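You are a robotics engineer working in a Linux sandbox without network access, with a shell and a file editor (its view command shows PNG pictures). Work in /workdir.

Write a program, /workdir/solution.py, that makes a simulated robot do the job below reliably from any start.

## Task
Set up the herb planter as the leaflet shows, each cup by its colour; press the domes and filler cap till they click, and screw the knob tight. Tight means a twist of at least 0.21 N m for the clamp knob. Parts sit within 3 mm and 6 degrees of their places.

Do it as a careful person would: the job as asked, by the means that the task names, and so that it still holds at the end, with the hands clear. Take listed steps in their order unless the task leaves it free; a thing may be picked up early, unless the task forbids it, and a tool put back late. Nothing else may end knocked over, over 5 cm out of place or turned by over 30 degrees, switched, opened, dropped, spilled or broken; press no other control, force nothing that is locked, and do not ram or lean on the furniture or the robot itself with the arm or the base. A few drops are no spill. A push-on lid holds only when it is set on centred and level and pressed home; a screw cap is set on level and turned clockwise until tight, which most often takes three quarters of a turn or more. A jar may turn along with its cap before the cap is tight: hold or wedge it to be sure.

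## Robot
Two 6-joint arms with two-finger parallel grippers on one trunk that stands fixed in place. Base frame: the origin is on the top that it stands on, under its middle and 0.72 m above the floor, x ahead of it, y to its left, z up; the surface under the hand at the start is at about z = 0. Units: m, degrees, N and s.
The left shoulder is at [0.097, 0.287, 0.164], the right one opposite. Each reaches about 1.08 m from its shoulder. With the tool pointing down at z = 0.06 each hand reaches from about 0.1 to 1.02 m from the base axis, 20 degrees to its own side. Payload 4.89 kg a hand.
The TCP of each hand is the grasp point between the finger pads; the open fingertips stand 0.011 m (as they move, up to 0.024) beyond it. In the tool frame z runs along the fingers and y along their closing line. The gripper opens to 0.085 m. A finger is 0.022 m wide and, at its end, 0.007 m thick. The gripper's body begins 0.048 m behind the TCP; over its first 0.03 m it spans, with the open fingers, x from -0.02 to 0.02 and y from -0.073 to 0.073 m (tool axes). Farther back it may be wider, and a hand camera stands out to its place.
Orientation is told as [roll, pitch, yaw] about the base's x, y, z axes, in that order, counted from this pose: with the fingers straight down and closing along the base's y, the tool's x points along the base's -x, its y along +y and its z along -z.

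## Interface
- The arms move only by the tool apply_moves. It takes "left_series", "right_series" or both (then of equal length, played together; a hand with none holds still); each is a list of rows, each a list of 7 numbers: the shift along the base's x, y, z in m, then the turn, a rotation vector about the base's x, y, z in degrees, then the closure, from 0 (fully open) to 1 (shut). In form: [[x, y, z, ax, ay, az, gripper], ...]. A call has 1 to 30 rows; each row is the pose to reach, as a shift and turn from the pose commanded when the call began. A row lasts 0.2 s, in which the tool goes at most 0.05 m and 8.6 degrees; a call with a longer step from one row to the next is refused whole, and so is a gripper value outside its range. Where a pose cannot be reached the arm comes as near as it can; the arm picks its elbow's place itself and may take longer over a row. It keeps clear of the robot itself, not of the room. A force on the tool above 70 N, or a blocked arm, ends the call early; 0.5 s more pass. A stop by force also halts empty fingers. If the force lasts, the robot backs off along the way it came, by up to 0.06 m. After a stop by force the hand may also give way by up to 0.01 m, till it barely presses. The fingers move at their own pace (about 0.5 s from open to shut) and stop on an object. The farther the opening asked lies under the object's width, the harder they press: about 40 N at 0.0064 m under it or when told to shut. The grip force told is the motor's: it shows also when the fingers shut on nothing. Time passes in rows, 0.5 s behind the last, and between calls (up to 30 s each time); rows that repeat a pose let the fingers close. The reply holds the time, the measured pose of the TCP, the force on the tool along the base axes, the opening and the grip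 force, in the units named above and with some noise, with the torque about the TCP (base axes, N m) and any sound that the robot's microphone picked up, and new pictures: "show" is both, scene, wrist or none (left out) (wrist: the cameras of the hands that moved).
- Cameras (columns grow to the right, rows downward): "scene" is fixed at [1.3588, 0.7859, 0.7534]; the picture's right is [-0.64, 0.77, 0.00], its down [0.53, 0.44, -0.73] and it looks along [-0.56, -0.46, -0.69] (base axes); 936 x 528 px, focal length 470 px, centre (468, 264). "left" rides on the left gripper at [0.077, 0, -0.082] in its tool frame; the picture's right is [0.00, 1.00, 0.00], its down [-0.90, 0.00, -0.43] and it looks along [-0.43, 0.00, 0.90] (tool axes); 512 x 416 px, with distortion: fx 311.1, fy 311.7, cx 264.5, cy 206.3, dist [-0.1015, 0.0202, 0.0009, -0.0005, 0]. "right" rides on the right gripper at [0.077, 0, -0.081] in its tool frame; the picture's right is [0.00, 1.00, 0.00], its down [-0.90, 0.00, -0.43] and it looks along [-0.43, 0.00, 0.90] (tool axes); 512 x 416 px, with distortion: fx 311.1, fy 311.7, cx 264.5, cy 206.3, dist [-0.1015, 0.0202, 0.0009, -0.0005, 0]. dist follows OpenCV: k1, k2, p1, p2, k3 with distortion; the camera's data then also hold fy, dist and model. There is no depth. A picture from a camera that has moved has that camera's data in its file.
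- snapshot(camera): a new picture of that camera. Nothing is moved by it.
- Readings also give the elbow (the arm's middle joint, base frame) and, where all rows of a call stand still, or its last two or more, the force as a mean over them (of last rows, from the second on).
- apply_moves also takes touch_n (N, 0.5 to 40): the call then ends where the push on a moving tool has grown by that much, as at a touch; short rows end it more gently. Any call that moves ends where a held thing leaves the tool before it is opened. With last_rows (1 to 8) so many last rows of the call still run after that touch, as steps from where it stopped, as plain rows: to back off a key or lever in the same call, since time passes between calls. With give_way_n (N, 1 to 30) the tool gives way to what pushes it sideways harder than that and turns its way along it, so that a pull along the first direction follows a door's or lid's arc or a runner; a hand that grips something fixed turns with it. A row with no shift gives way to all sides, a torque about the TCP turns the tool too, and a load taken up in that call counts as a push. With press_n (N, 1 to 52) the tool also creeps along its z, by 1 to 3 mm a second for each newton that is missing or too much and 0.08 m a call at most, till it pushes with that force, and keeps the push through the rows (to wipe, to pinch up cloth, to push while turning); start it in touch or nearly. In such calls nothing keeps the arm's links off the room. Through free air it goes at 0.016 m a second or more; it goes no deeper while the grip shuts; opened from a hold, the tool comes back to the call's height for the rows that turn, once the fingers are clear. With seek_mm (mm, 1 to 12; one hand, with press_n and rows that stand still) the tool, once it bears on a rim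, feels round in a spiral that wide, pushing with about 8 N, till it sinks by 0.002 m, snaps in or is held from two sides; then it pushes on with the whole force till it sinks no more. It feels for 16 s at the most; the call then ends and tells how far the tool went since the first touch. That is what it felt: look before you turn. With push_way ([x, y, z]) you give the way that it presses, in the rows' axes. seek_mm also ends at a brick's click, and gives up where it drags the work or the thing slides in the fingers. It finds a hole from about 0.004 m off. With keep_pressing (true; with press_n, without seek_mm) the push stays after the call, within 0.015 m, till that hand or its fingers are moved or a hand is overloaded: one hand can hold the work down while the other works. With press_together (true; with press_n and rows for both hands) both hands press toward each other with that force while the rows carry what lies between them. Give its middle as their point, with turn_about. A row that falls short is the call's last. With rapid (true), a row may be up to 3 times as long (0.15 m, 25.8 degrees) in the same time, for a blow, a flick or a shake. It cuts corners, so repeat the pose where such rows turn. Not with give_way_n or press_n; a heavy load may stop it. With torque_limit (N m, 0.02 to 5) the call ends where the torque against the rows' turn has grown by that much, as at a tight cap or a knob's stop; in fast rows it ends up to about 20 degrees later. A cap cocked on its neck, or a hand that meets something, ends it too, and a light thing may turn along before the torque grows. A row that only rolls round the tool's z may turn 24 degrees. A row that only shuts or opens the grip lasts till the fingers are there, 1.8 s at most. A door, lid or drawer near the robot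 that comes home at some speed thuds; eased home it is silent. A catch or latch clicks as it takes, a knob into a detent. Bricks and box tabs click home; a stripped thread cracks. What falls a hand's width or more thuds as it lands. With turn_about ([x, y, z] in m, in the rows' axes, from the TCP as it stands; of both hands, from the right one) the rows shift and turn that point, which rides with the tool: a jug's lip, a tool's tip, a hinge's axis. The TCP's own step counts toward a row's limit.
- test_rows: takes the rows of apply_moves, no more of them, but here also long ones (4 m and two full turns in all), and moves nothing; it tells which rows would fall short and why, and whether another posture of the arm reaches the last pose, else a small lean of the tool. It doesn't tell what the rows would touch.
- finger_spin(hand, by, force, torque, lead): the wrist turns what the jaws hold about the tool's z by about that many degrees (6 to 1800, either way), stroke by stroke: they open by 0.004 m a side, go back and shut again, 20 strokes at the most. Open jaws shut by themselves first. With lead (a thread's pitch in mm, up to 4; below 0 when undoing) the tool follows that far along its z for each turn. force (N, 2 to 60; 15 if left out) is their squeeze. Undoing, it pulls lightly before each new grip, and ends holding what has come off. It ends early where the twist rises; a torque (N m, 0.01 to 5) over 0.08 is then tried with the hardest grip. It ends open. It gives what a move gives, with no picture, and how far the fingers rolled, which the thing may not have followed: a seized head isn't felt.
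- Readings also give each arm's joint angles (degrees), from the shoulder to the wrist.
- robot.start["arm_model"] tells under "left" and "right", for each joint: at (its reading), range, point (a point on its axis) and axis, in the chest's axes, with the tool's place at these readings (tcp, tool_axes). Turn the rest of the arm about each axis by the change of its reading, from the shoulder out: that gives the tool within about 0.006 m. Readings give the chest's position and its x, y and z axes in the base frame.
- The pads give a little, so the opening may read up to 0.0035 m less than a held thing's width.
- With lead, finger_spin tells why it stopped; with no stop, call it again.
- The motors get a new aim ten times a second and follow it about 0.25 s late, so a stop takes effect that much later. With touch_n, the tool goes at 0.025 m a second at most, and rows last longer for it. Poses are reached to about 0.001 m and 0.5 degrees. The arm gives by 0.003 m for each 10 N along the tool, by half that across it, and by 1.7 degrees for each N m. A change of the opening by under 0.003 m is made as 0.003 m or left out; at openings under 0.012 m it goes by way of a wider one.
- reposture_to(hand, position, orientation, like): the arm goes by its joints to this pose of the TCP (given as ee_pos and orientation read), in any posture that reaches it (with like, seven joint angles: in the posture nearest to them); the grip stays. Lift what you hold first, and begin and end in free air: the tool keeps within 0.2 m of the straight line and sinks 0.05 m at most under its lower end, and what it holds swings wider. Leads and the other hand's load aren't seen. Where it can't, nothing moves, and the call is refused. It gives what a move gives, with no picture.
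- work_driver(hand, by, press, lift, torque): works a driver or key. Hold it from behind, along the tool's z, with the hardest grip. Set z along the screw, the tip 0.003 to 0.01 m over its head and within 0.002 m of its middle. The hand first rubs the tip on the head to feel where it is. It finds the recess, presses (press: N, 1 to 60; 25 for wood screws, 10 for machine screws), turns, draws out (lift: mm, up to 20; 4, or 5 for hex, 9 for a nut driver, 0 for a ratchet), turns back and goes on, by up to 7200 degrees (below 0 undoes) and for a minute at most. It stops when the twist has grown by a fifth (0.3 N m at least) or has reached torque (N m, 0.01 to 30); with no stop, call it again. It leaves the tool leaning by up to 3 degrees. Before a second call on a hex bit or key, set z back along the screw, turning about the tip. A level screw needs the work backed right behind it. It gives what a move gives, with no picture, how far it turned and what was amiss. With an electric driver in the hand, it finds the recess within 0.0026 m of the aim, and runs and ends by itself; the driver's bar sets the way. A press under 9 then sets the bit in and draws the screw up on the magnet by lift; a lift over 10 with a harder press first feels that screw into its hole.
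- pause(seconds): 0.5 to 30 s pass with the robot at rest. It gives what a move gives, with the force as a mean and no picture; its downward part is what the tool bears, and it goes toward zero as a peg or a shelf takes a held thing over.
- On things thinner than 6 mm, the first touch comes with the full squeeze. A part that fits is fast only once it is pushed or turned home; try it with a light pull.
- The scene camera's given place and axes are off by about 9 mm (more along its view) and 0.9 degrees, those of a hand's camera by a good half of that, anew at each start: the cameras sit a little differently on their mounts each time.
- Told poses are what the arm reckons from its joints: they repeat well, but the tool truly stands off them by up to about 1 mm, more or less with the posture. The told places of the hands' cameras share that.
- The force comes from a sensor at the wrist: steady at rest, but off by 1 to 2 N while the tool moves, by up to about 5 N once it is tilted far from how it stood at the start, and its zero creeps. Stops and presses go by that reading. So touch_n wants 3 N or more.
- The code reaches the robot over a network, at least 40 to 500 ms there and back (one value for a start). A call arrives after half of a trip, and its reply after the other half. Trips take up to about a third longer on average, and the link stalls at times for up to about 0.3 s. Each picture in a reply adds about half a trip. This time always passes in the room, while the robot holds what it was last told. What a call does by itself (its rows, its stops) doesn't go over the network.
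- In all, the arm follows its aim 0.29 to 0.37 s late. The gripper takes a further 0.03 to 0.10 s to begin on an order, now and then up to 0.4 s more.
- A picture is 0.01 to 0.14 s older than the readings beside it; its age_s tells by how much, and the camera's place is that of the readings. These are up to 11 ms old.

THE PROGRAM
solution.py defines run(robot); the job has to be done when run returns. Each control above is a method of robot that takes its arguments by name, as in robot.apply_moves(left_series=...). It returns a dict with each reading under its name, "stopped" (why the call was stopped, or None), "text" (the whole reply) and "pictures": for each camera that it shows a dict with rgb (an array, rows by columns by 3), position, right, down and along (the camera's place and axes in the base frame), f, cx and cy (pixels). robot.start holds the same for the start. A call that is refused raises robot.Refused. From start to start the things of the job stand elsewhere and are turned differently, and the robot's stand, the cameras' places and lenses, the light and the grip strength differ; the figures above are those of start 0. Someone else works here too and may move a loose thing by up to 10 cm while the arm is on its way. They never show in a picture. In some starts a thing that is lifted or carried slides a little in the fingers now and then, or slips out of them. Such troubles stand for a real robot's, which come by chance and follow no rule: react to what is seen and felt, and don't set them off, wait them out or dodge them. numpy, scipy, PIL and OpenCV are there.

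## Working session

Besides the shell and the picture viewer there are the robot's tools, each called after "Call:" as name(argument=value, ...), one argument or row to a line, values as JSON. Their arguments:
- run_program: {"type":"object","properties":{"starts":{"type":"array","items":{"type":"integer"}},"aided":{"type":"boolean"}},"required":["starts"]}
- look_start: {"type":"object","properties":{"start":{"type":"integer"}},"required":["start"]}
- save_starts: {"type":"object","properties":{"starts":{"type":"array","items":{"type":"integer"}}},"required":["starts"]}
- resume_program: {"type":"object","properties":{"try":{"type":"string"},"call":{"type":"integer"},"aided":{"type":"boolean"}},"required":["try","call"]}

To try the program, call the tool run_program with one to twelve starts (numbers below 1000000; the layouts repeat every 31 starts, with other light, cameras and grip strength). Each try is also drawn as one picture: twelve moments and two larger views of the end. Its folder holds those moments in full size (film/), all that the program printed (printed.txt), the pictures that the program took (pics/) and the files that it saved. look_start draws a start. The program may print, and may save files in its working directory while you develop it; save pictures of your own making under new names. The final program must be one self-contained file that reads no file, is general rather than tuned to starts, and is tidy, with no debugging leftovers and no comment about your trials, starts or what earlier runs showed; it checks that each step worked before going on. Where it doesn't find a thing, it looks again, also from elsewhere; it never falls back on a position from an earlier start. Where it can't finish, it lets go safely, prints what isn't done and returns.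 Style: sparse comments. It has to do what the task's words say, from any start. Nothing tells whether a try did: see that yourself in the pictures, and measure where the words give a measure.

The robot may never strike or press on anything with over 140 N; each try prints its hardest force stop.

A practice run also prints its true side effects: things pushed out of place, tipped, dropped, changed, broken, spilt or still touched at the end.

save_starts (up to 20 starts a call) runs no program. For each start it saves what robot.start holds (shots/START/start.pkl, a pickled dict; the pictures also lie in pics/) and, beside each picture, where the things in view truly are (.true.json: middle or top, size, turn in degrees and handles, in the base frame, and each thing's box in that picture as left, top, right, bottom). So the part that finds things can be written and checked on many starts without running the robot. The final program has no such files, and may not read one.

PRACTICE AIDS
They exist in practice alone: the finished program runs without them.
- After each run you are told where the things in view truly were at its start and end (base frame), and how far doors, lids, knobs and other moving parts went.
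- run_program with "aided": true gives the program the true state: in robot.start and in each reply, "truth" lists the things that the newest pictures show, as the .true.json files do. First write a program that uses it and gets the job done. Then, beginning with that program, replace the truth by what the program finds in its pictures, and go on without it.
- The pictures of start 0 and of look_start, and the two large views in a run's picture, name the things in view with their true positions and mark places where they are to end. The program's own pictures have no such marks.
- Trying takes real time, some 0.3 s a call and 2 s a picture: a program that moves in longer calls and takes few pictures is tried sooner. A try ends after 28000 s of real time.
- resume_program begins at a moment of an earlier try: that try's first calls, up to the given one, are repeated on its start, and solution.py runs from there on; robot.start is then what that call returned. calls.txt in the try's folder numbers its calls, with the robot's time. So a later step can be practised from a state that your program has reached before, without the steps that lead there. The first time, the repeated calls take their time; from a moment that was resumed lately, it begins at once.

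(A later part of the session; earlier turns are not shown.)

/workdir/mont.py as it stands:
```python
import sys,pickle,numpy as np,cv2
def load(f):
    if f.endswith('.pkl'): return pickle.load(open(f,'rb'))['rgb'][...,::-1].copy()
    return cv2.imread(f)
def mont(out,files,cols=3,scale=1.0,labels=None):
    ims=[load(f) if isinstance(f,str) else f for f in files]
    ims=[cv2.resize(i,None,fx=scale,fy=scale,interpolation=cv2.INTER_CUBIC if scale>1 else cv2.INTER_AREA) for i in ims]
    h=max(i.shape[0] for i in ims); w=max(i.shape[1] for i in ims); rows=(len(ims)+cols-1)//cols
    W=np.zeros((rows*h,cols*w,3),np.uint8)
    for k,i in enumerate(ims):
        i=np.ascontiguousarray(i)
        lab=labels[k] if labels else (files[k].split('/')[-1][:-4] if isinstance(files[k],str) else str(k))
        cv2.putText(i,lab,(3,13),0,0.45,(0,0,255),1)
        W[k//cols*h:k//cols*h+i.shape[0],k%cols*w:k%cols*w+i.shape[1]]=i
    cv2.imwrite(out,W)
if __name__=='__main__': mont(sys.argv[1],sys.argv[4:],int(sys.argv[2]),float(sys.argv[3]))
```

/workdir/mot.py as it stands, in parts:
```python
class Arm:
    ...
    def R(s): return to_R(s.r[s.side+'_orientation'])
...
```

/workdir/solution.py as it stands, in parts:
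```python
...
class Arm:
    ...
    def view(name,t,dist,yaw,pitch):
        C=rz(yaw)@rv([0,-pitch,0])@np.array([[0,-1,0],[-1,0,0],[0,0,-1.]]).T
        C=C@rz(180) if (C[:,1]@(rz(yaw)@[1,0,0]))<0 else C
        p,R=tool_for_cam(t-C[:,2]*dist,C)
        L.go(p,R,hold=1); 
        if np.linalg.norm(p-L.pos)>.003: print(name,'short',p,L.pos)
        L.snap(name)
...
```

```bash
cd /workdir; mkdir -p src; cat > src/a_geo.py <<'E'
"""Assembles the herb planter: pump, deck, cups, pellets, domes, stick, cap, post, lamp, knob."""
import cv2
import numpy as np
from scipy import ndimage
from scipy.spatial.transform import Rotation

MM = 0.001
X, Y, Z = np.eye(3)
DOWN = np.diag([-1.0, 1.0, -1.0])


# ---------------------------------------------------------------- geometry

def unit(v):
    v = np.asarray(v, float)
    return v / (np.linalg.norm(v) + 1e-12)


def turn(vector):
    return Rotation.from_rotvec(vector, degrees=True).as_matrix()


def turn_of(matrix):
    return Rotation.from_matrix(matrix).as_rotvec(degrees=True)


def about_z(degrees):
    return turn([0, 0, degrees])


def angle_between(a, b):
    return np.degrees(np.arccos(np.clip(unit(a) @ unit(b), -1, 1)))


def align(a, b):
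    """The shortest rotation that takes direction a to b."""
    axis = np.cross(a, b)
    if np.linalg.norm(axis) < 1e-9:
        axis = np.cross(a, [0.36, 0.48, 0.8])
    return turn(unit(axis) * angle_between(a, b))


def heading(v):
    return np.degrees(np.arctan2(v[1], v[0]))


def wrap(degrees, period=360):
    return (degrees + period / 2) % period - period / 2


def spread(a, b):
    return np.linalg.norm((np.asarray(a) - b)[..., :2], axis=-1)


class Pose:
    def __init__(self, p=(0, 0, 0), R=np.eye(3)):
        self.p, self.R = np.array(p, float), np.array(R, float)

    def __matmul__(self, other):
        return Pose(self.R @ other.p + self.p, self.R @ other.R)

    def __call__(self, points):
        return np.asarray(points, float) @ self.R.T + self.p

    def local(self, points):
        return (np.asarray(points, float) - self.p) @ self.R

    def shifted(self, d):
        return Pose(self.p + d, self.R)

    def nudged(self, step):
        return self @ Pose(step[:3], Rotation.from_rotvec(step[3:]).as_matrix())

    def toward(self, other, t):
        return Pose(self.p + t * (other.p - self.p), turn(t * turn_of(other.R @ self.R.T)) @ self.R)

    @property
    def inv(self):
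        return Pose(-self.R.T @ self.p, self.R.T)

    @property
    def axis(self):
        return self.R[:, 2]

    @property
    def yaw(self):
        return heading(self.R[:, 0])

    @property
    def tilt(self):
        return angle_between(self.axis, Z)


class View:
    """A picture with its camera; `mount` corrects the camera's told pose."""

    def __init__(self, picture, mount=None):
        u, _, vt = np.linalg.svd(np.array([picture["right"], picture["down"], picture["along"]], float).T)
        self.told = Pose(picture["position"], u @ vt)
        self.mount = mount or Pose()
        self.focal = np.array([picture["f"], picture.get("fy", picture["f"])], float)
        self.centre = np.array([picture["cx"], picture["cy"]], float)
        self.dist = np.array(picture.get("dist", np.zeros(5)), float)
        self.rgb = np.asarray(picture["rgb"])[..., :3].astype(np.float32)
        self.smooth = cv2.GaussianBlur(self.rgb, (0, 0), 0.6)
        self.clear = np.ones(self.rgb.shape[:2], np.float32)
        self.maps = {}

    @property
    def pose(self):
        return self.told @ self.mount

    def pixels(self, local):
        depth = np.maximum(local[..., 2], 1e-3)
        x, y = local[..., 0] / depth, local[..., 1] / depth
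        k1, k2, p1, p2, k3 = self.dist
        r = np.minimum(x * x + y * y, 3.0)
        gain = 1 + r * (k1 + r * (k2 + r * k3))
        uv = np.stack([x * gain + 2 * p1 * x * y + p2 * (r + 2 * x * x),
                       y * gain + p1 * (r + 2 * y * y) + 2 * p2 * x * y], -1)
        return np.clip(uv * self.focal + self.centre, -3000, 3000)

    def project(self, points):
        return self.pixels(self.pose.local(points))

    def rays(self, uv):
        uv = np.asarray(uv, float)
        matrix = np.diag([*self.focal, 1.0])
        matrix[:2, 2] = self.centre
        flat = cv2.undistortPointsIter(uv.reshape(-1, 1, 2), matrix, self.dist, None, None, (3, 20, 1e-7))
        flat = flat.reshape(-1, 2)
        return (np.c_[flat, np.ones(len(flat))] @ self.pose.R.T).reshape(uv.shape[:-1] + (3,))

    def on_level(self, uv, z):
        d, eye = self.rays(uv), self.pose.p
        return eye + d * ((z - eye[2]) / np.minimum(d[..., 2], -1e-3))[..., None]


def sample(image, uv):
    flat = np.asarray(uv, np.float32).reshape(-1, 2)
    n = len(flat)
    grid = np.zeros((n // 1024 + 1, 1024, 2), np.float32)
    grid.reshape(-1, 2)[:n] = flat
    out = cv2.remap(image, grid, None, cv2.INTER_LINEAR, borderValue=0)
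    return out.reshape((-1,) + image.shape[2:])[:n].reshape(np.shape(uv)[:-1] + image.shape[2:])
E
cat > src/b_shape.py <<'E'


# ---------------------------------------------------------------- shapes (mm)

def rectangle(x0, x1, y0, y1, z):
    return np.array([[x0, y0, z], [x1, y0, z], [x1, y1, z], [x0, y1, z]], float) * MM


def circle(radius, z, x=0.0, y=0.0, n=36):
    a = np.arange(n) * 2 * np.pi / n
    return np.c_[x + radius * np.cos(a), y + radius * np.sin(a), np.full(n, z)] * MM


def box(x0, x1, y0, y1, z0, z1):
    return [rectangle(x0, x1, y0, y1, z0), rectangle(x0, x1, y0, y1, z1)]


def square(half, z0, z1, x=0.0, y=0.0):
    return box(x - half, x + half, y - half, y + half, z0, z1)


def lathe(*profile, x=0.0, y=0.0):
    return [circle(radius, z, x, y) for radius, z in profile]


class Shape:
    """Convex solids, each a stack of rings, plus outlines drawn on upward faces."""

    def __init__(self, solids, marks=(), step=3.0):
        self.solids, self.planes, edges = solids, [], []
        for rings in solids:
            walls = []
            for low, high in zip(rings, rings[1:]):
                n = np.cross(np.roll(low, -1, 0) - low, high - low)
                walls.append(n / np.linalg.norm(n, axis=1, keepdims=True))
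                edges += zip(low, high, walls[-1], np.roll(walls[-1], 1, 0))
            faces = [np.tile(-Z, (len(rings[0]), 1))] + walls + [np.tile(Z, (len(rings[0]), 1))]
            for ring, below, above in zip(rings, faces, faces[1:]):
                edges += zip(ring, np.roll(ring, -1, 0), below, above)
            normals = np.vstack(walls + [-Z, Z])
            self.planes.append((normals, (np.vstack(rings) @ normals.T).max(0)))
        solid_edges = len(edges)
        for ring in marks:
            edges += [(a, b, Z, Z) for a, b in zip(ring, np.roll(ring, -1, 0))]
        start, end, first, second = map(np.array, zip(*edges))
        counts = self.counts(np.linalg.norm(end - start, axis=1) / (step * MM))
        owner = np.repeat(np.arange(len(edges)), counts)
        along = np.concatenate([(np.arange(c) + 0.5) / c for c in counts])
        self.tangents = (end - start)[owner]
        self.points = start[owner] + self.tangents * along[:, None]
        self.tangents /= np.linalg.norm(self.tangents, axis=1, keepdims=True)
        self.first, self.second = first[owner], second[owner]
        self.sharp = (np.sum(self.first * self.second, 1) < 0.5) | (owner >= solid_edges)
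        self.corners = np.vstack([np.vstack(rings) for rings in solids])
        self.middle = (self.corners.min(0) + self.corners.max(0)) / 2

    @staticmethod
    def counts(lengths):
        return np.maximum(1, np.round(lengths)).astype(int)

    def crossings(self, points, eye):
        """Whether the line of sight meets the shape before, and behind, each point."""
        d = eye - points
        d /= np.linalg.norm(d, axis=1, keepdims=True)
        before, behind = np.zeros((2, len(points)), bool)
        for normals, offsets in self.planes:
            rate = d @ normals.T
            rate[np.abs(rate) < 1e-9] = 1e-9
            t = (offsets - 0.25 * MM - points @ normals.T) / rate
            enter, leave = np.where(rate < 0, t, -9).max(1), np.where(rate > 0, t, 9).min(1)
            before |= leave > np.maximum(enter, 0)
            behind |= leave > enter
        return before, behind

    def visible(self, eye):
        """Indices of the edge points seen from eye, and which of them lie on the outline."""
        d = eye - self.points
        a, b = np.sum(d * self.first, 1) > 0, np.sum(d * self.second, 1) > 0
        index = np.flatnonzero((a ^ b) | (a & b & self.sharp))
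        hidden, backed = self.crossings(self.points[index], eye)
        return index[~hidden], ((a ^ b)[index] & ~backed)[~hidden]

    def silhouette(self, view, pose, scale=1.0, origin=(0, 0), size=None):
        mask = np.zeros(size or view.clear.shape, np.uint8)
        for rings in self.solids:
            uv = (view.project(pose(np.vstack(rings))) - origin) * scale
            cv2.fillConvexPoly(mask, cv2.convexHull(np.round(uv * 16).astype(np.int32)), 1, shift=4)
        return mask > 0
E
cat > src/d_fit.py <<'E'


# ---------------------------------------------------------------- fitting shapes to pictures

def match_edges(view, shape, pose, reach, tint=None, blockers=()):
    """Looks across each seen edge of the shape for the picture's edge, up to `reach` pixels off."""
    eye = view.pose.p
    index, outline = shape.visible(pose.local(eye))
    points = pose(shape.points[index])
    uv = view.project(points)
    keep = sample(view.clear, uv) > 0.99
    for other, place in blockers:
        keep &= ~other.crossings(place.local(points), place.local(eye))[0]
    index, outline, points, uv = index[keep], outline[keep], points[keep], uv[keep]
    if not len(index):
        return None
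    along = view.project(points + shape.tangents[index] @ pose.R.T * MM) - uv
    normal = along[:, ::-1] * [1, -1] / (np.linalg.norm(along, axis=1, keepdims=True) + 1e-9)
    outward = view.project(points + (shape.first + shape.second)[index] @ pose.R.T * MM) - uv
    normal *= np.where(np.sum(normal * outward, 1) < 0, -1, 1)[:, None]
    steps = np.arange(-reach - 2.5, reach + 2.6, 0.5)
    line = uv[:, None] + steps[None, :, None] * normal[:, None]
    side = normal[:, None, ::-1] * [0.8, -0.8]
    colour = sum(sample(view.smooth, line + k * side) for k in (-1, 0, 1)) / 3
    level = ndimage.uniform_filter1d(colour.mean(2), 15, axis=1)[:, 4:-4]
    strength = np.linalg.norm(colour[:, 6:-2] - colour[:, 2:-6], axis=2) / (level + 40)
    left, mid, right = strength[:, :-2], strength[:, 1:-1], strength[:, 2:]
    worth = mid / (mid + 0.25) * ((mid >= left) & (mid > right) & (mid > 0.05))
    worth *= sample(view.clear, line[:, 5:-5]) > 0.5
    if tint is not None:
        inside = sample(tint(view), line)
        drop = np.clip(inside[:, :-10] - inside[:, 10:], 0, 1)
        worth *= np.where(outline[:, None], 0.3 + 1.2 * drop, 0.7)
    offsets = steps[5:-5]
    best = np.argmax(worth * np.exp(-(offsets / reach) ** 2), 1)
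    pick = np.arange(len(best)), best
    fine = 0.25 * (left - right)[pick] / np.minimum((left - 2 * mid + right)[pick], -1e-6)
    target = uv + normal * (offsets[best] + np.clip(fine, -0.25, 0.25))[:, None]
    return index, target, normal, worth[pick]


def edge_misses(view, shape, pose, match, mount=None):
    index, target, normal, _ = match
    camera = view.told @ (mount or view.mount)
    return np.sum((view.pixels(camera.local(pose(shape.points[index]))) - target) * normal, 1)


def solve(misses, weights, slack, pull, scale):
    """Robust Gauss-Newton step; `slack` is each unknown's prior spread about `pull`."""
    base = misses(np.zeros(len(slack)))
    jacobian = np.stack([(misses(d) - base) / 1e-5 for d in np.eye(len(slack)) * 1e-5], 1)
    prior, x = np.diag(1 / slack ** 2), np.zeros(len(slack))
    for _ in range(5):
        w = weights / (1 + ((base + jacobian @ x) / scale) ** 2) ** 2 / scale ** 2 * 0.1
        x = np.linalg.solve(jacobian.T @ (jacobian * w[:, None]) + prior, prior @ pull - jacobian.T @ (w * base))
    return x


def fit(views, shape, start, slack, reaches=(9, 6, 4, 3, 2, 2), tint=None, blockers=(), axes=np.eye(3), pivot=None):
    """Refines a pose; slack gives the play in mm and degrees along and about `axes`.

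    Returns the pose and the share of the shape's edges that the pictures confirm."""
    pivot = start(shape.middle) if pivot is None else pivot
    frame = Pose(pivot, axes)
    slack = np.r_[np.array(slack[:3]) * MM, np.radians(slack[3:])] + 1e-7
    inner, x, matches = frame.inv @ start, np.zeros(6), []

    def placed(step):
        return frame.nudged(step) @ inner

    for reach in reaches:
        matches = [(v, match_edges(v, shape, placed(x), reach, tint, blockers)) for v in views]
        matches = [(v, m) for v, m in matches if m]
        if not matches:
            return start, 0.0

        def misses(d):
            pose = placed(x + d)
            return np.concatenate([edge_misses(v, shape, pose, m) for v, m in matches])

        x = x + solve(misses, np.concatenate([m[3] for _, m in matches]), slack, -x, 0.45 * reach)
    found = np.concatenate([m[3] for _, m in matches])
    good = np.exp(-misses(np.zeros(6)) ** 2 / 1.5) * np.minimum(1, found / 0.2)
    return placed(x), good.sum() / (len(good) + 10)
E
cat > dev.py <<'E'
import glob,pickle,json,sys,os
for f in sorted(glob.glob('/workdir/src/*.py')): exec(compile(open(f).read(),f,'exec'))
from mont import mont,load
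np.set_printoptions(precision=4,suppress=True,linewidth=160)
def rough_mask(v):
    m=np.ones(v.clear.shape,np.uint8)
    cv2.fillPoly(m,[np.array([[0,416],[0,385],[50,362],[100,295],[135,272],[150,310],[85,416]]),np.array([[512,416],[512,385],[460,345],[405,275],[375,275],[365,310],[430,416]])],0)
    m[:2]=0;m[-2:]=0;m[:,:2]=0;m[:,-2:]=0
    v.clear=m.astype(np.float32); return v
def V(f,mount=None): return rough_mask(View(pickle.load(open(f,'rb')),mount))
def draw(v,items,zoom=3,crop=True,pad=12,size=None):
    im=v.rgb[...,::-1].astype(np.uint8); uvs=[]
    for shape,pose in items:
        i,o=shape.visible(pose.local(v.pose.p)); uvs.append((v.project(pose(shape.points[i])),o))
    al=np.vstack([u for u,o in uvs]) if uvs else None
    if crop:
        lo=np.clip(al.min(0)-pad,0,np.array(im.shape[1::-1])-20).astype(int); hi=np.clip(al.max(0)+pad,lo+20,im.shape[1::-1]).astype(int)
    else: lo=np.zeros(2,int); hi=np.array(im.shape[1::-1])
    if size: zoom=size/max(hi-lo)
    im=cv2.resize(im[lo[1]:hi[1],lo[0]:hi[0]],None,fx=zoom,fy=zoom,interpolation=cv2.INTER_CUBIC)
    for uv,o in uvs:
        for p,q in zip((uv-lo+.5)*zoom-.5,o): cv2.circle(im,(int(p[0]*16),int(p[1]*16)),12,(255,255,0) if q else (255,0,255),-1,cv2.LINE_AA,4)
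    return im
def ortho(v,pose,z,xr,yr,res=.25):
    xs=np.arange(xr[0],xr[1],res); ys=np.arange(yr[1],yr[0],-res)
    P=np.stack([*np.meshgrid(xs,ys),np.full((len(ys),len(xs)),z)],-1)*MM
    im=sample(v.rgb,v.project(pose(P)))[...,::-1].clip(0,255).astype(np.uint8).copy()
    for x in range(int(np.ceil(xr[0]/10))*10,int(xr[1]),10):
        u=int((x-xr[0])/res); cv2.line(im,(u,0),(u,6),(0,255,255)); 
        if x%20==0: cv2.putText(im,str(x),(u-10,28),0,.4,(0,255,255))
    for y in range(int(np.ceil(yr[0]/10))*10,int(yr[1]),10):
        u=int((yr[1]-y)/res); cv2.line(im,(0,u),(6,u),(0,255,255)); cv2.putText(im,str(y),(8,u+4),0,.4,(0,255,255))
    return im
def fit_dims(groups,make,dims,free,reaches=(6,4,3,2,2,2),step=2.,slack_d=3,verbose=True):
    """groups: [views,pose,slack]"""
    from scipy.optimize import least_squares
    dims=dict(dims); orig=Shape.counts
    for reach in reaches:
        Shape.counts=staticmethod(orig); keep=[]
        def rec(l): keep.append(orig(l)); return keep[0]
        Shape.counts=staticmethod(rec); sh=make(dims); 
        Shape.counts=staticmethod(lambda l:keep[0])
        ms=[[(v,match_edges(v,sh,g[1],reach)) for v in g[0]] for g in groups]
        n=len(free); cache={}
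        def mk(x):
            k=tuple(x[:n])
            if k not in cache: cache[k]=make({**dims,**{f:dims[f]+x[i]*1000 for i,f in enumerate(free)}})
            return cache[k]
        def ps(x,j): return Pose(groups[j][1].p).nudged(x[n+6*j:n+6*j+6])@Pose(R=groups[j][1].R)
        def misses(x):
            s=mk(x); return np.concatenate([edge_misses(v,s,ps(x,j),m) for j,mm in enumerate(ms) for v,m in mm if m])
        w=np.concatenate([m[3] for mm in ms for v,m in mm if m])
        sl=np.r_[np.full(n,slack_d*MM),np.concatenate([np.r_[np.array(g[2][:3])*MM,np.radians(g[2][3:])]+1e-7 for g in groups])]
        x=solve(misses,w,sl,np.zeros(len(sl)),.45*reach); r=misses(x)
        for j,g in enumerate(groups): g[1]=ps(x,j)
        for i,f in enumerate(free): dims[f]+=x[i]*1000
    Shape.counts=staticmethod(orig)
    if verbose:
        print({k:round(float(v),2) for k,v in dims.items()},'med',np.median(np.abs(r[w>0])).round(2),'found',(w>0).mean().round(2))
        for g in groups: print('   ',g[1].p,round(g[1].yaw,2),round(g[1].tilt,2))
    return dims
E
python - <<'E'
from dev import *
x=np.load('005_start26_cal.npy'); M=Pose().nudged(x); R='runs/005_start26/'
T=Pose([.494,.333,0],about_z(40)); T=T@Pose([0,-.017,0])
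v=V(R+'tank7.pkl',M)
a=ortho(v,T,80,(-140,140),(-80,115),.3); b=ortho(v,T,4,(-80,20),(-20,60),.15)
D=Pose([.204,.096,.008],about_z(-131))
c=ortho(V(R+'deck2.pkl',M),D,4,(-135,135),(-75,75),.3)
L=Pose([.384,-.015,.008],about_z(52))
d=ortho(V(R+'lamp0.pkl',M),L,18,(-110,110),(-75,75),.3)
mont('v/a.png',[a,b,c,d],2,1)
E
```

```text
(no output)
```

View /workdir/v/a.png

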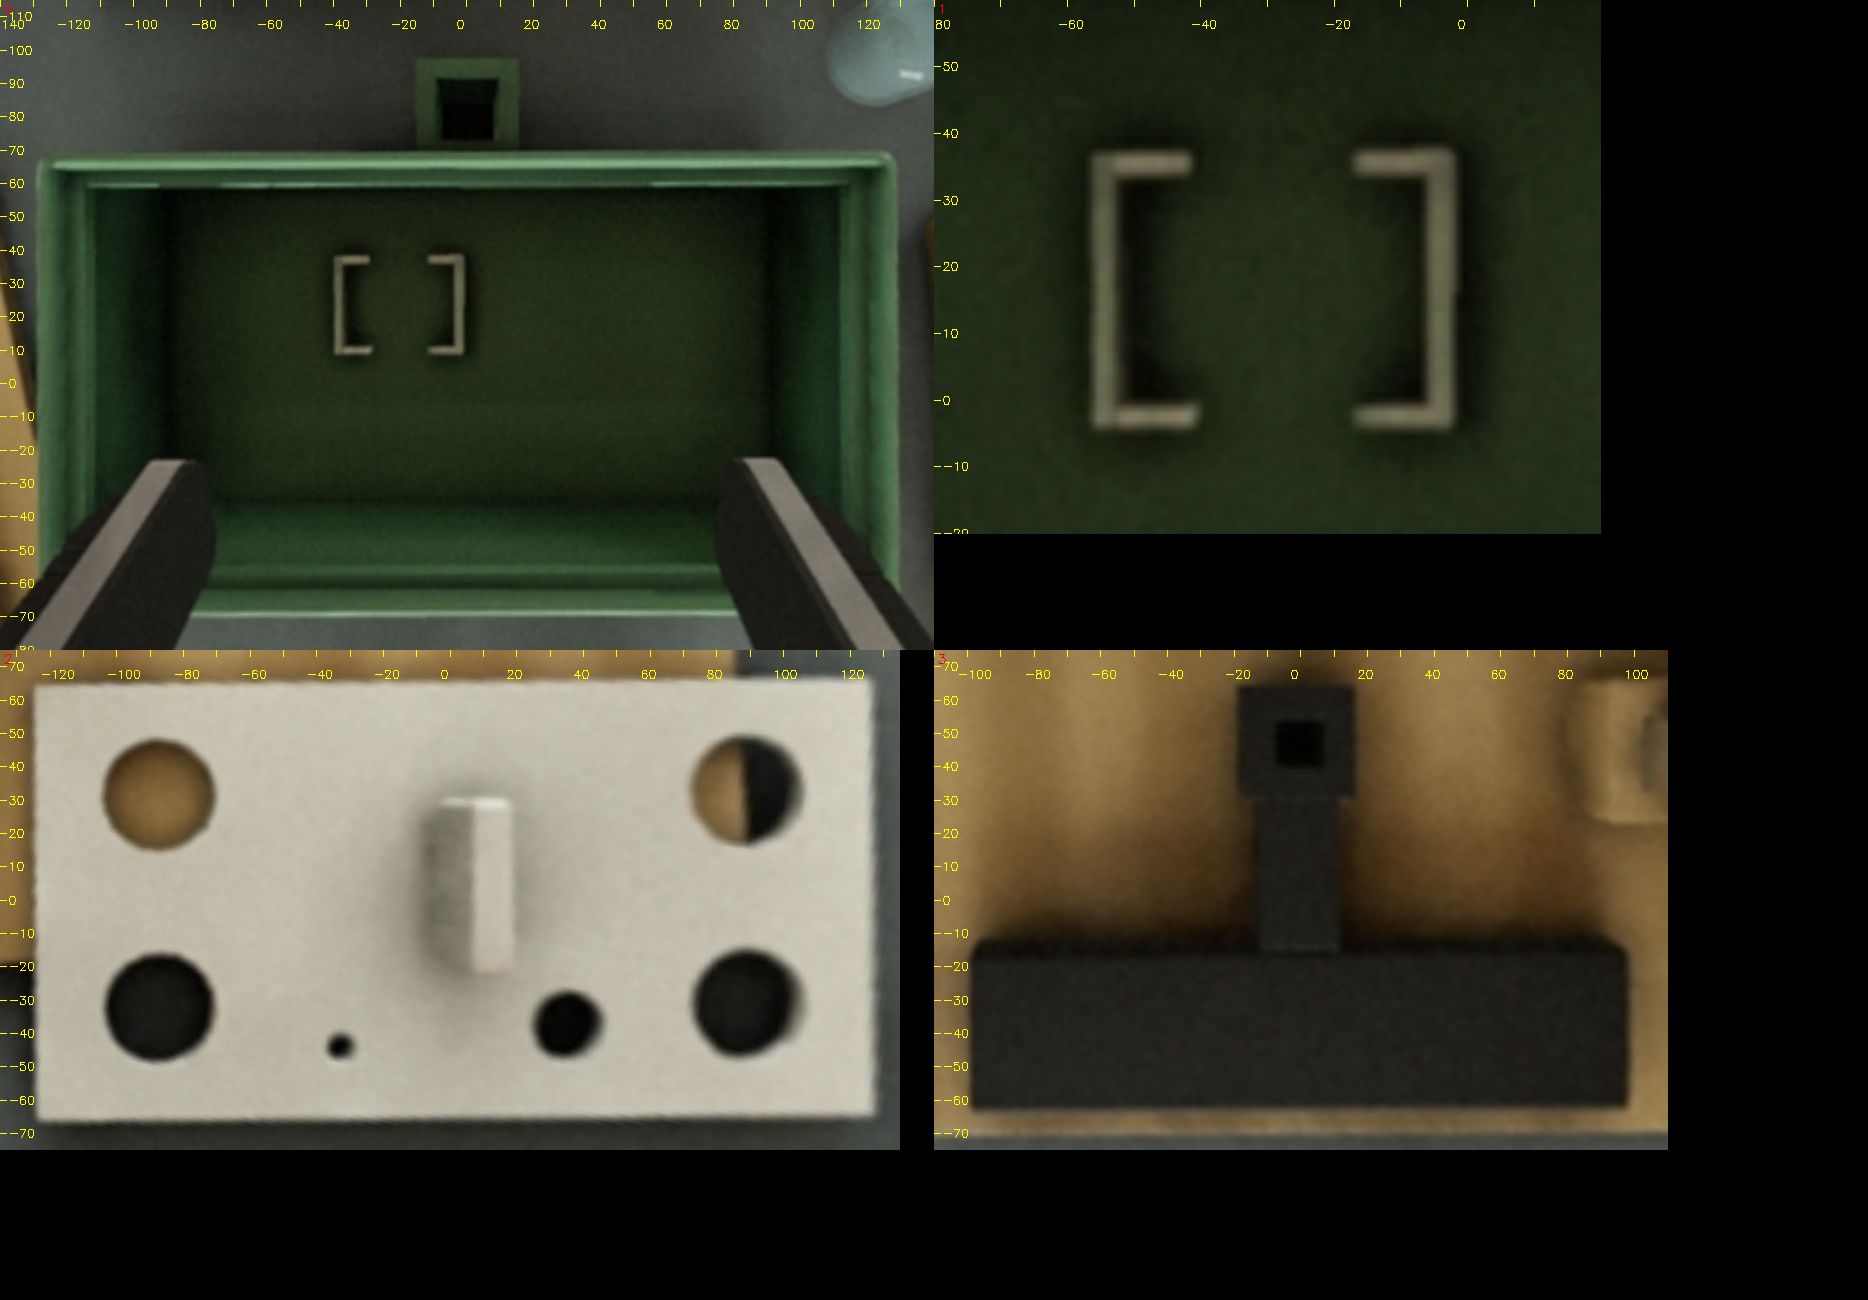

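```bash
cd /workdir; python - <<'E'
import re
s=open('src/b_shape.py').read()
s=s.replace('''    def __init__(self, solids, marks=(), step=3.0):
        self.solids, self.planes, edges = solids, [], []''','''    def __init__(self, solids, marks=(), step=3.0, mouth=None):
        self.solids, self.mouth, self.planes, edges = solids, mouth, [], []''')
s=s.replace('''        return index[~hidden], (''','''        if self.mouth is not None:
            limit, points = np.array(self.mouth) * MM, self.points[index]
            through = points + d[index] * ((limit[2] - points[:, 2]) / d[index, 2])[:, None]
            hidden &= ~((np.abs(points) < limit).all(1) & (np.abs(through) < limit)[:, :2].all(1))
        return index[~hidden], (''')
open('src/b_shape.py','w').write(s)
E
cat > dims1.py <<'E'
from dev import *
x=np.load('005_start26_cal.npy'); M=Pose().nudged(x); R='runs/005_start26/'
def tank(d):
    br=[]
    for s in(-1,1):
        a,b,c=d['bx'],d['by'],d['bt']; g=d['bg']
        br.append(np.array([[s*x+d['px'],y+d['py'],d['bz']] for x,y in [(g,b),(a,b),(a,-b),(g,-b),(g,c-b),(a-c,c-b),(a-c,b-c),(g,b-c)]])*MM)
    return Shape([box(-d['hx'],d['hx'],-d['hy'],d['hy'],d['z0'],d['h']),box(-d['sx'],d['sx'],d['hy']-1,d['sy'],0,d['sz'])],
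      [rectangle(-d['w'],d['w'],d['y']-d['w'],d['y']+d['w'],d['sz'])]+br,mouth=(120,60,78))
vs=[V(R+f'tank{k}.pkl',M) for k in range(9)]
g=[[vs,Pose([.494,.333,0],about_z(40))@Pose([0,-.017,0]),[3,3,1,.3,.3,2]]]
d=dict(hx=130,hy=70,h=80,z0=0,sx=17,sy=104,sz=62,w=10.5,y=87,px=-28,py=18,bx=26,by=20,bt=3,bg=12,bz=12)
d=fit_dims(g,tank,d,[k for k in d if k!='z0'],reaches=(9,6,6,4,4,3,2,2,2))
ims=[draw(vs[k],[(tank(d),g[0][1])],size=600) for k in (0,3)]
def deck(d):
    return Shape([box(-d['hx'],d['hx'],-d['hy'],d['hy'],0,d['t']),box(-d['gx'],d['gx'],d['g0'],d['g1'],d['t'],d['gz'])],
      [circle(d['r'],d['t'],a*d['cx'],b*d['cy']) for a in(-1,1) for b in(-1,1)]+[circle(d['sr'],d['t'],d['sx'],d['sy'],12),circle(d['fr'],d['t'],d['fx'],d['fy'],24)])
vs=[V(R+f'{k}.pkl',M) for k in ['deck0','deck1','deck2','lamp0','lamp1','lamp2','post0']]
g=[[vs,Pose([.204,.096,.008],about_z(-131)),[3,3,1,.3,.3,2]]]
d=dict(hx=125,hy=65,t=4,gx=6,g0=-25,g1=25,gz=30,r=17,cx=88,cy=32,sr=4.5,sx=-33,sy=-44,fr=10,fx=35,fy=-38)
d=fit_dims(g,deck,d,list(d))
ims+=[draw(vs[k],[(deck(d),g[0][1])],size=600) for k in (2,)]
def lamp(d):
    return Shape([box(-d['hx'],d['hx'],d['y0'],d['y1'],0,d['t']),box(-d['ax'],d['ax'],d['y1'],-d['c'],d['a0'],d['at']),square(d['c'],0,d['ct'])],[rectangle(-d['w'],d['w'],-d['w'],d['w'],d['ct'])])
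vs=[V(R+f'{k}.pkl',M) for k in ['deck0','deck1','deck2','lamp0','lamp1','lamp2','post0','post1']]
g=[[vs,Pose([.384,-.015,.008],about_z(52))@Pose([0,.047,0]),[3,3,1,.3,.3,2]]]
d=dict(hx=100,y0=-111,y1=-63,t=16,ax=12,a0=2,at=16,c=17.5,ct=18,w=7.5)
d=fit_dims(g,lamp,d,list(d))
ims+=[draw(vs[k],[(lamp(d),g[0][1])],size=600) for k in (2,7)]
def post(d):
    return Shape([square(d['w'],25,d['h']),square(d['t'],d['h'],d['th']),lathe((d['r'],d['th']),(d['r'],d['top']))])
vs=[V(R+f'{k}.pkl',M) for k in ['lamp2','post0','post1','post2','lamp1']]
g=[[vs,Pose([.415,.098,.008],about_z(52)),[3,3,.1,.3,.3,2]]]
d=dict(w=10,h=170,t=7,th=186,r=4,top=200)
d=fit_dims(g,post,d,list(d),reaches=(9,6,4,3,2,2))
ims+=[draw(vs[k],[(post(d),g[0][1])],size=600) for k in (1,)]
mont('v/a.png',ims,3,1)
E
python dims1.py
```

```text
{'hx': 128.79, 'hy': 68.93, 'h': 80.42, 'z0': 0.0, 'sx': 16.97, 'sy': 103.97, 'sz': 57.33, 'w': 9.97, 'y': 87.29, 'px': -27.83, 'py': 17.53, 'bx': 26.13, 'by': 20.11, 'bt': 3.73, 'bg': 11.73, 'bz': 13.35} med 0.39 found 0.98
    [0.5045 0.32   0.0012] 40.13 0.95
{'hx': 125.49, 'hy': 65.82, 't': 1.45, 'gx': 5.62, 'g0': -24.58, 'g1': 28.08, 'gz': 26.09, 'r': 16.21, 'cx': 87.85, 'cy': 32.1, 'sr': 3.43, 'sx': -34.05, 'sy': -43.91, 'fr': 9.73, 'fx': 33.77, 'fy': -37.92} med 0.2 found 0.97
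    [0.2038 0.0951 0.0106] -130.54 0.41
{'hx': 98.65, 'y0': -109.15, 'y1': -63.17, 't': 17.83, 'ax': 11.91, 'a0': 0.39, 'at': 17.06, 'c': 16.92, 'ct': 16.87, 'w': 6.97} med 0.33 found 0.94
    [0.3469 0.0136 0.0086] 52.32 0.37
{'w': 10.02, 'h': 170.35, 't': 6.98, 'th': 184.45, 'r': 3.24, 'top': 200.07} med 0.38 found 0.94
    [0.4148 0.0979 0.008 ] 52.23 0.07
```

View /workdir/v/a.png

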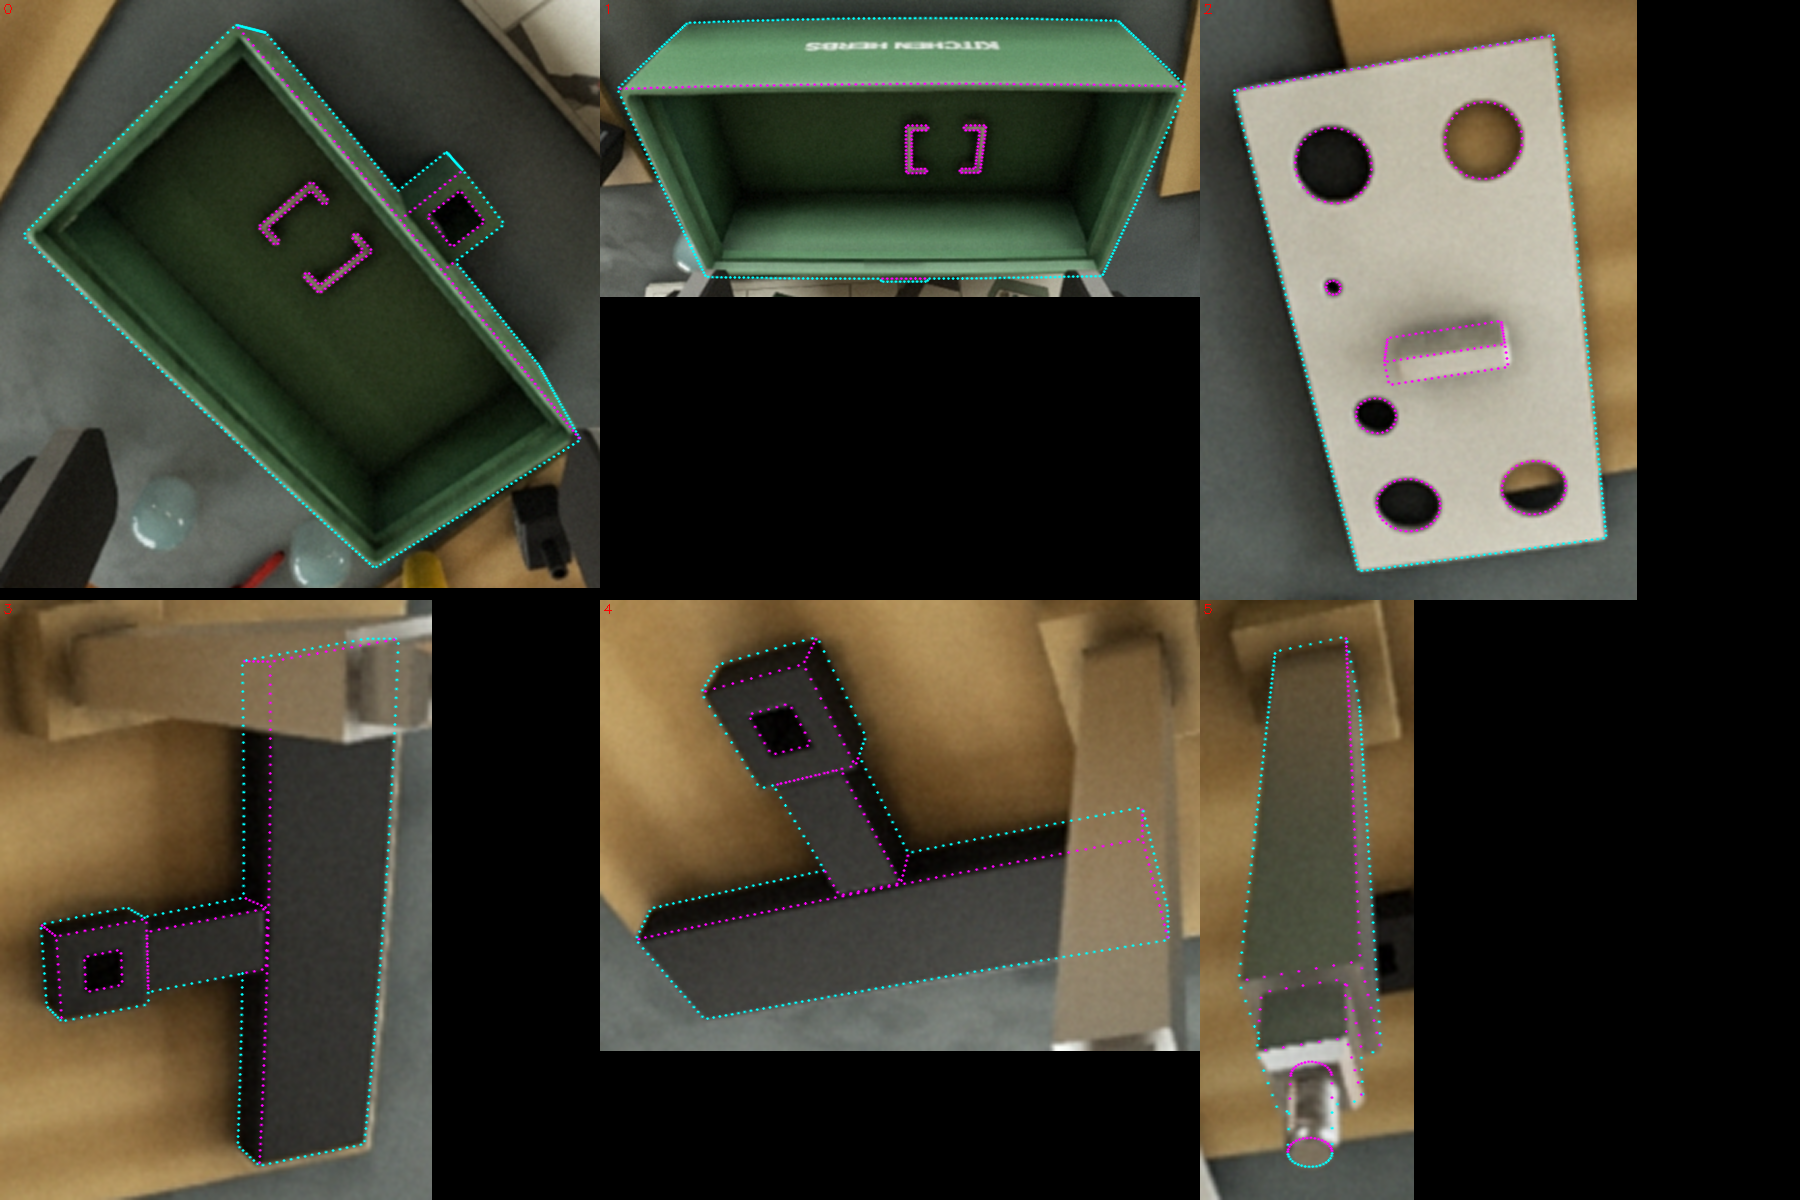

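```bash
cd /workdir; python - <<'E'
s=open('src/b_shape.py').read()
s=s.replace('''def square(half''','''def rounded(x0, x1, y0, y1, z0, z1, r):
    rings = []
    for z, out in ((z0, 0.02), (z0 + 0.3 * r, 0.7), (z0 + r, 1), (z1 - r, 1), (z1 - 0.3 * r, 0.7), (z1, 0.02)):
        a = np.radians(np.add.outer([180, 270, 0, 90], [0, 45, 90]).ravel())
        centres = np.repeat(rectangle(x0 + r, x1 - r, y0 + r, y1 - r, z), 3, 0)
        rings.append(centres + np.c_[np.cos(a), np.sin(a), 0 * a] * r * out * MM)
    return rings


def square(half''')
open('src/b_shape.py','w').write(s)
E
cat > dims2.py <<'E'
from dev import *
x=np.load('005_start26_cal.npy'); M=Pose().nudged(x); R='runs/005_start26/'
def tank(d):
    br=[]
    for s in(-1,1):
        a,b,c=d['bx'],d['by'],d['bt']; g=d['bg']
        br.append(np.array([[s*x+d['px'],y+d['py'],d['bz']] for x,y in [(g,b),(a,b),(a,-b),(g,-b),(g,c-b),(a-c,c-b),(a-c,b-c),(g,b-c)]])*MM)
    return Shape([rounded(-d['hx'],d['hx'],-d['hy'],d['hy'],d['z0'],d['h'],d['r']),box(-d['sx'],d['sx'],d['hy']-1,d['sy'],0,d['sz'])],
      [rectangle(-d['w'],d['w'],d['y']-d['w'],d['y']+d['w'],d['sz'])]+br,mouth=(120,60,78))
vs=[V(R+f'tank{k}.pkl',M) for k in range(9)]
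g=[[vs,Pose([.5045,.32,0],about_z(40.1)),[3,3,0,0,0,2]]]
d=dict(hx=130,hy=70,h=80,z0=0,r=2,sx=17,sy=104,sz=60,w=10.5,y=87,px=-28,py=18,bx=26,by=20,bt=3,bg=12,bz=14)
d=fit_dims(g,tank,d,[k for k in d if k not in ('hx','hy')],reaches=(4,4,3,2,2,2))
ims=[]
def go(names,poses,make,d,fixed=(),slack=[3,3,0,0,0,0]):
    g=[[[V(R+f'{n}{k}.pkl',M) for k in range(3)],p,slack] for n,p in zip(names,poses)]
    d=fit_dims(g,make,d,[k for k in d if k not in fixed],reaches=(6,4,4,3,2,2),slack_d=1.5)
    ims.extend(draw(v,[(make(d),g[0][1])],size=400,pad=6) for v in g[0][0][:2])
go(['ocup','cup'],[Pose([.825,.696,0]),Pose([.817,.524,.008])],lambda d:Shape([lathe((d['r0'],0),(d['r1'],d['z1'])),lathe((d['R'],d['z1']),(d['R'],d['z2'])),lathe((d['r2'],d['z2']),(d['r2'],d['h']))],[circle(d['ri'],d['h'])]),dict(r0=12,r1=16,z1=39,R=22,z2=48,r2=18.5,h=56,ri=15))
go(['pel'],[Pose([.644,.143,0])],lambda d:Shape([lathe((d['r0'],0),(d['r1'],d['h']))],[circle(d['ri'],d['h'],n=12)]),dict(r0=10,r1=13,h=62,ri=4))
go(['dome'],[Pose([.668,.206,0])],lambda d:Shape([lathe((d['r'],0),(d['r'],d['h']-d['c']),(d['r']-.134*d['c'],d['h']-.5*d['c']),(d['r']-.5*d['c'],d['h']-.134*d['c']),(d['r']-d['c'],d['h']))]),dict(r=21.5,h=36,c=10))
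def at(n,uv,z): return Pose(V(R+n+'.pkl',M).on_level(np.array(uv)/3+[214,156],z)*[1,1,0])
go(['knob'],[at('knob0',[165,205],.02)],lambda d:Shape([lathe((d['r'],0),(d['r'],d['h']-d['c']),(d['r']-d['c'],d['h']))]),dict(r=15,h=20,c=2))
go(['cap'],[at('cap1',[130,235],.024)],lambda d:Shape([lathe((d['r0'],0),(d['r0'],d['z1'])),lathe((d['r'],d['z1']),(d['r'],d['h']-d['c']),(d['r']-d['c'],d['h']))]),dict(r0=10,z1=8,r=13.5,h=24,c=1.5))
go(['pump'],[Pose([.67,.464,.008],about_z(-168))],lambda d:Shape([rounded(-22,22,-16,16,0,d['h'],d['c']),lathe((d['r'],d['h']),(d['r'],d['top']),x=d['x'],y=d['y'])],[circle(d['ri'],d['top'],d['x'],d['y'],12)]),dict(h=36,c=2,r=5,top=58,x=-8,y=0,ri=3.5),slack=[3,3,0,0,0,3])
v=V(R+'stick1.pkl',M); a,b=v.on_level(np.array([[28,185],[262,160]])*140/300+[194,136],np.array([.009,.004]))
go(['stick'],[Pose(b,align(Z,unit(a-b)))],lambda d:Shape([lathe((d['r0'],0),(d['r'],d['z0']),(d['r'],d['z1'])),lathe((d['R'],d['z1']),(d['R'],d['h']-1),(d['R']-1,d['h']))]),dict(r0=2.5,z0=4,r=4,z1=49,R=9,h=67),slack=[3,3,3,4,4,4])
mont('v/a.png',ims,5,1)
E
python dims2.py
```

```text
{'hx': 130.0, 'hy': 70.0, 'h': 82.22, 'z0': 0.26, 'r': 4.41, 'sx': 16.92, 'sy': 103.7, 'sz': 59.91, 'w': 9.98, 'y': 86.83, 'px': -27.99, 'py': 17.82, 'bx': 26.13, 'by': 20.1, 'bt': 3.73, 'bg': 11.72, 'bz': 14.87} med 0.31 found 0.99
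    [0.505  0.3198 0.    ] 40.16 0.0
{'r0': 13.07, 'r1': 16.55, 'z1': 40.54, 'R': 21.95, 'z2': 49.57, 'r2': 17.75, 'h': 56.63, 'ri': 14.13} med 0.34 found 0.95
    [ 0.8253  0.6965 -0.    ] 0.0 0.0
    [0.8168 0.5246 0.008 ] -0.0 0.0
{'r0': 10.18, 'r1': 12.72, 'h': 61.62, 'ri': 3.48} med 0.44 found 1.0
    [0.6438 0.1434 0.    ] -0.0 0.0
{'r': 21.43, 'h': 34.88, 'c': 10.76} med 0.29 found 0.95
    [0.6685 0.2072 0.    ] 0.0 0.0
{'r': 14.4, 'h': 19.9, 'c': 2.27} med 0.44 found 0.99
    [0.7074 0.6955 0.    ] 0.0 0.0
{'r0': 11.65, 'z1': 9.5, 'r': 13.73, 'h': 24.28, 'c': 1.18} med 0.26 found 0.95
    [0.9833 0.6137 0.    ] -0.0 0.0
{'h': 33.78, 'c': 3.38, 'r': 4.05, 'top': 58.11, 'x': -8.42, 'y': 0.5, 'ri': 3.91} med 0.35 found 0.77
    [0.6699 0.465  0.008 ] -168.34 0.0
{'r0': 2.6, 'z0': 3.91, 'r': 4.01, 'z1': 49.69, 'R': 8.62, 'h': 66.55} med 0.23 found 0.91
    [0.7129 0.2862 0.0041] 40.92 83.81
```

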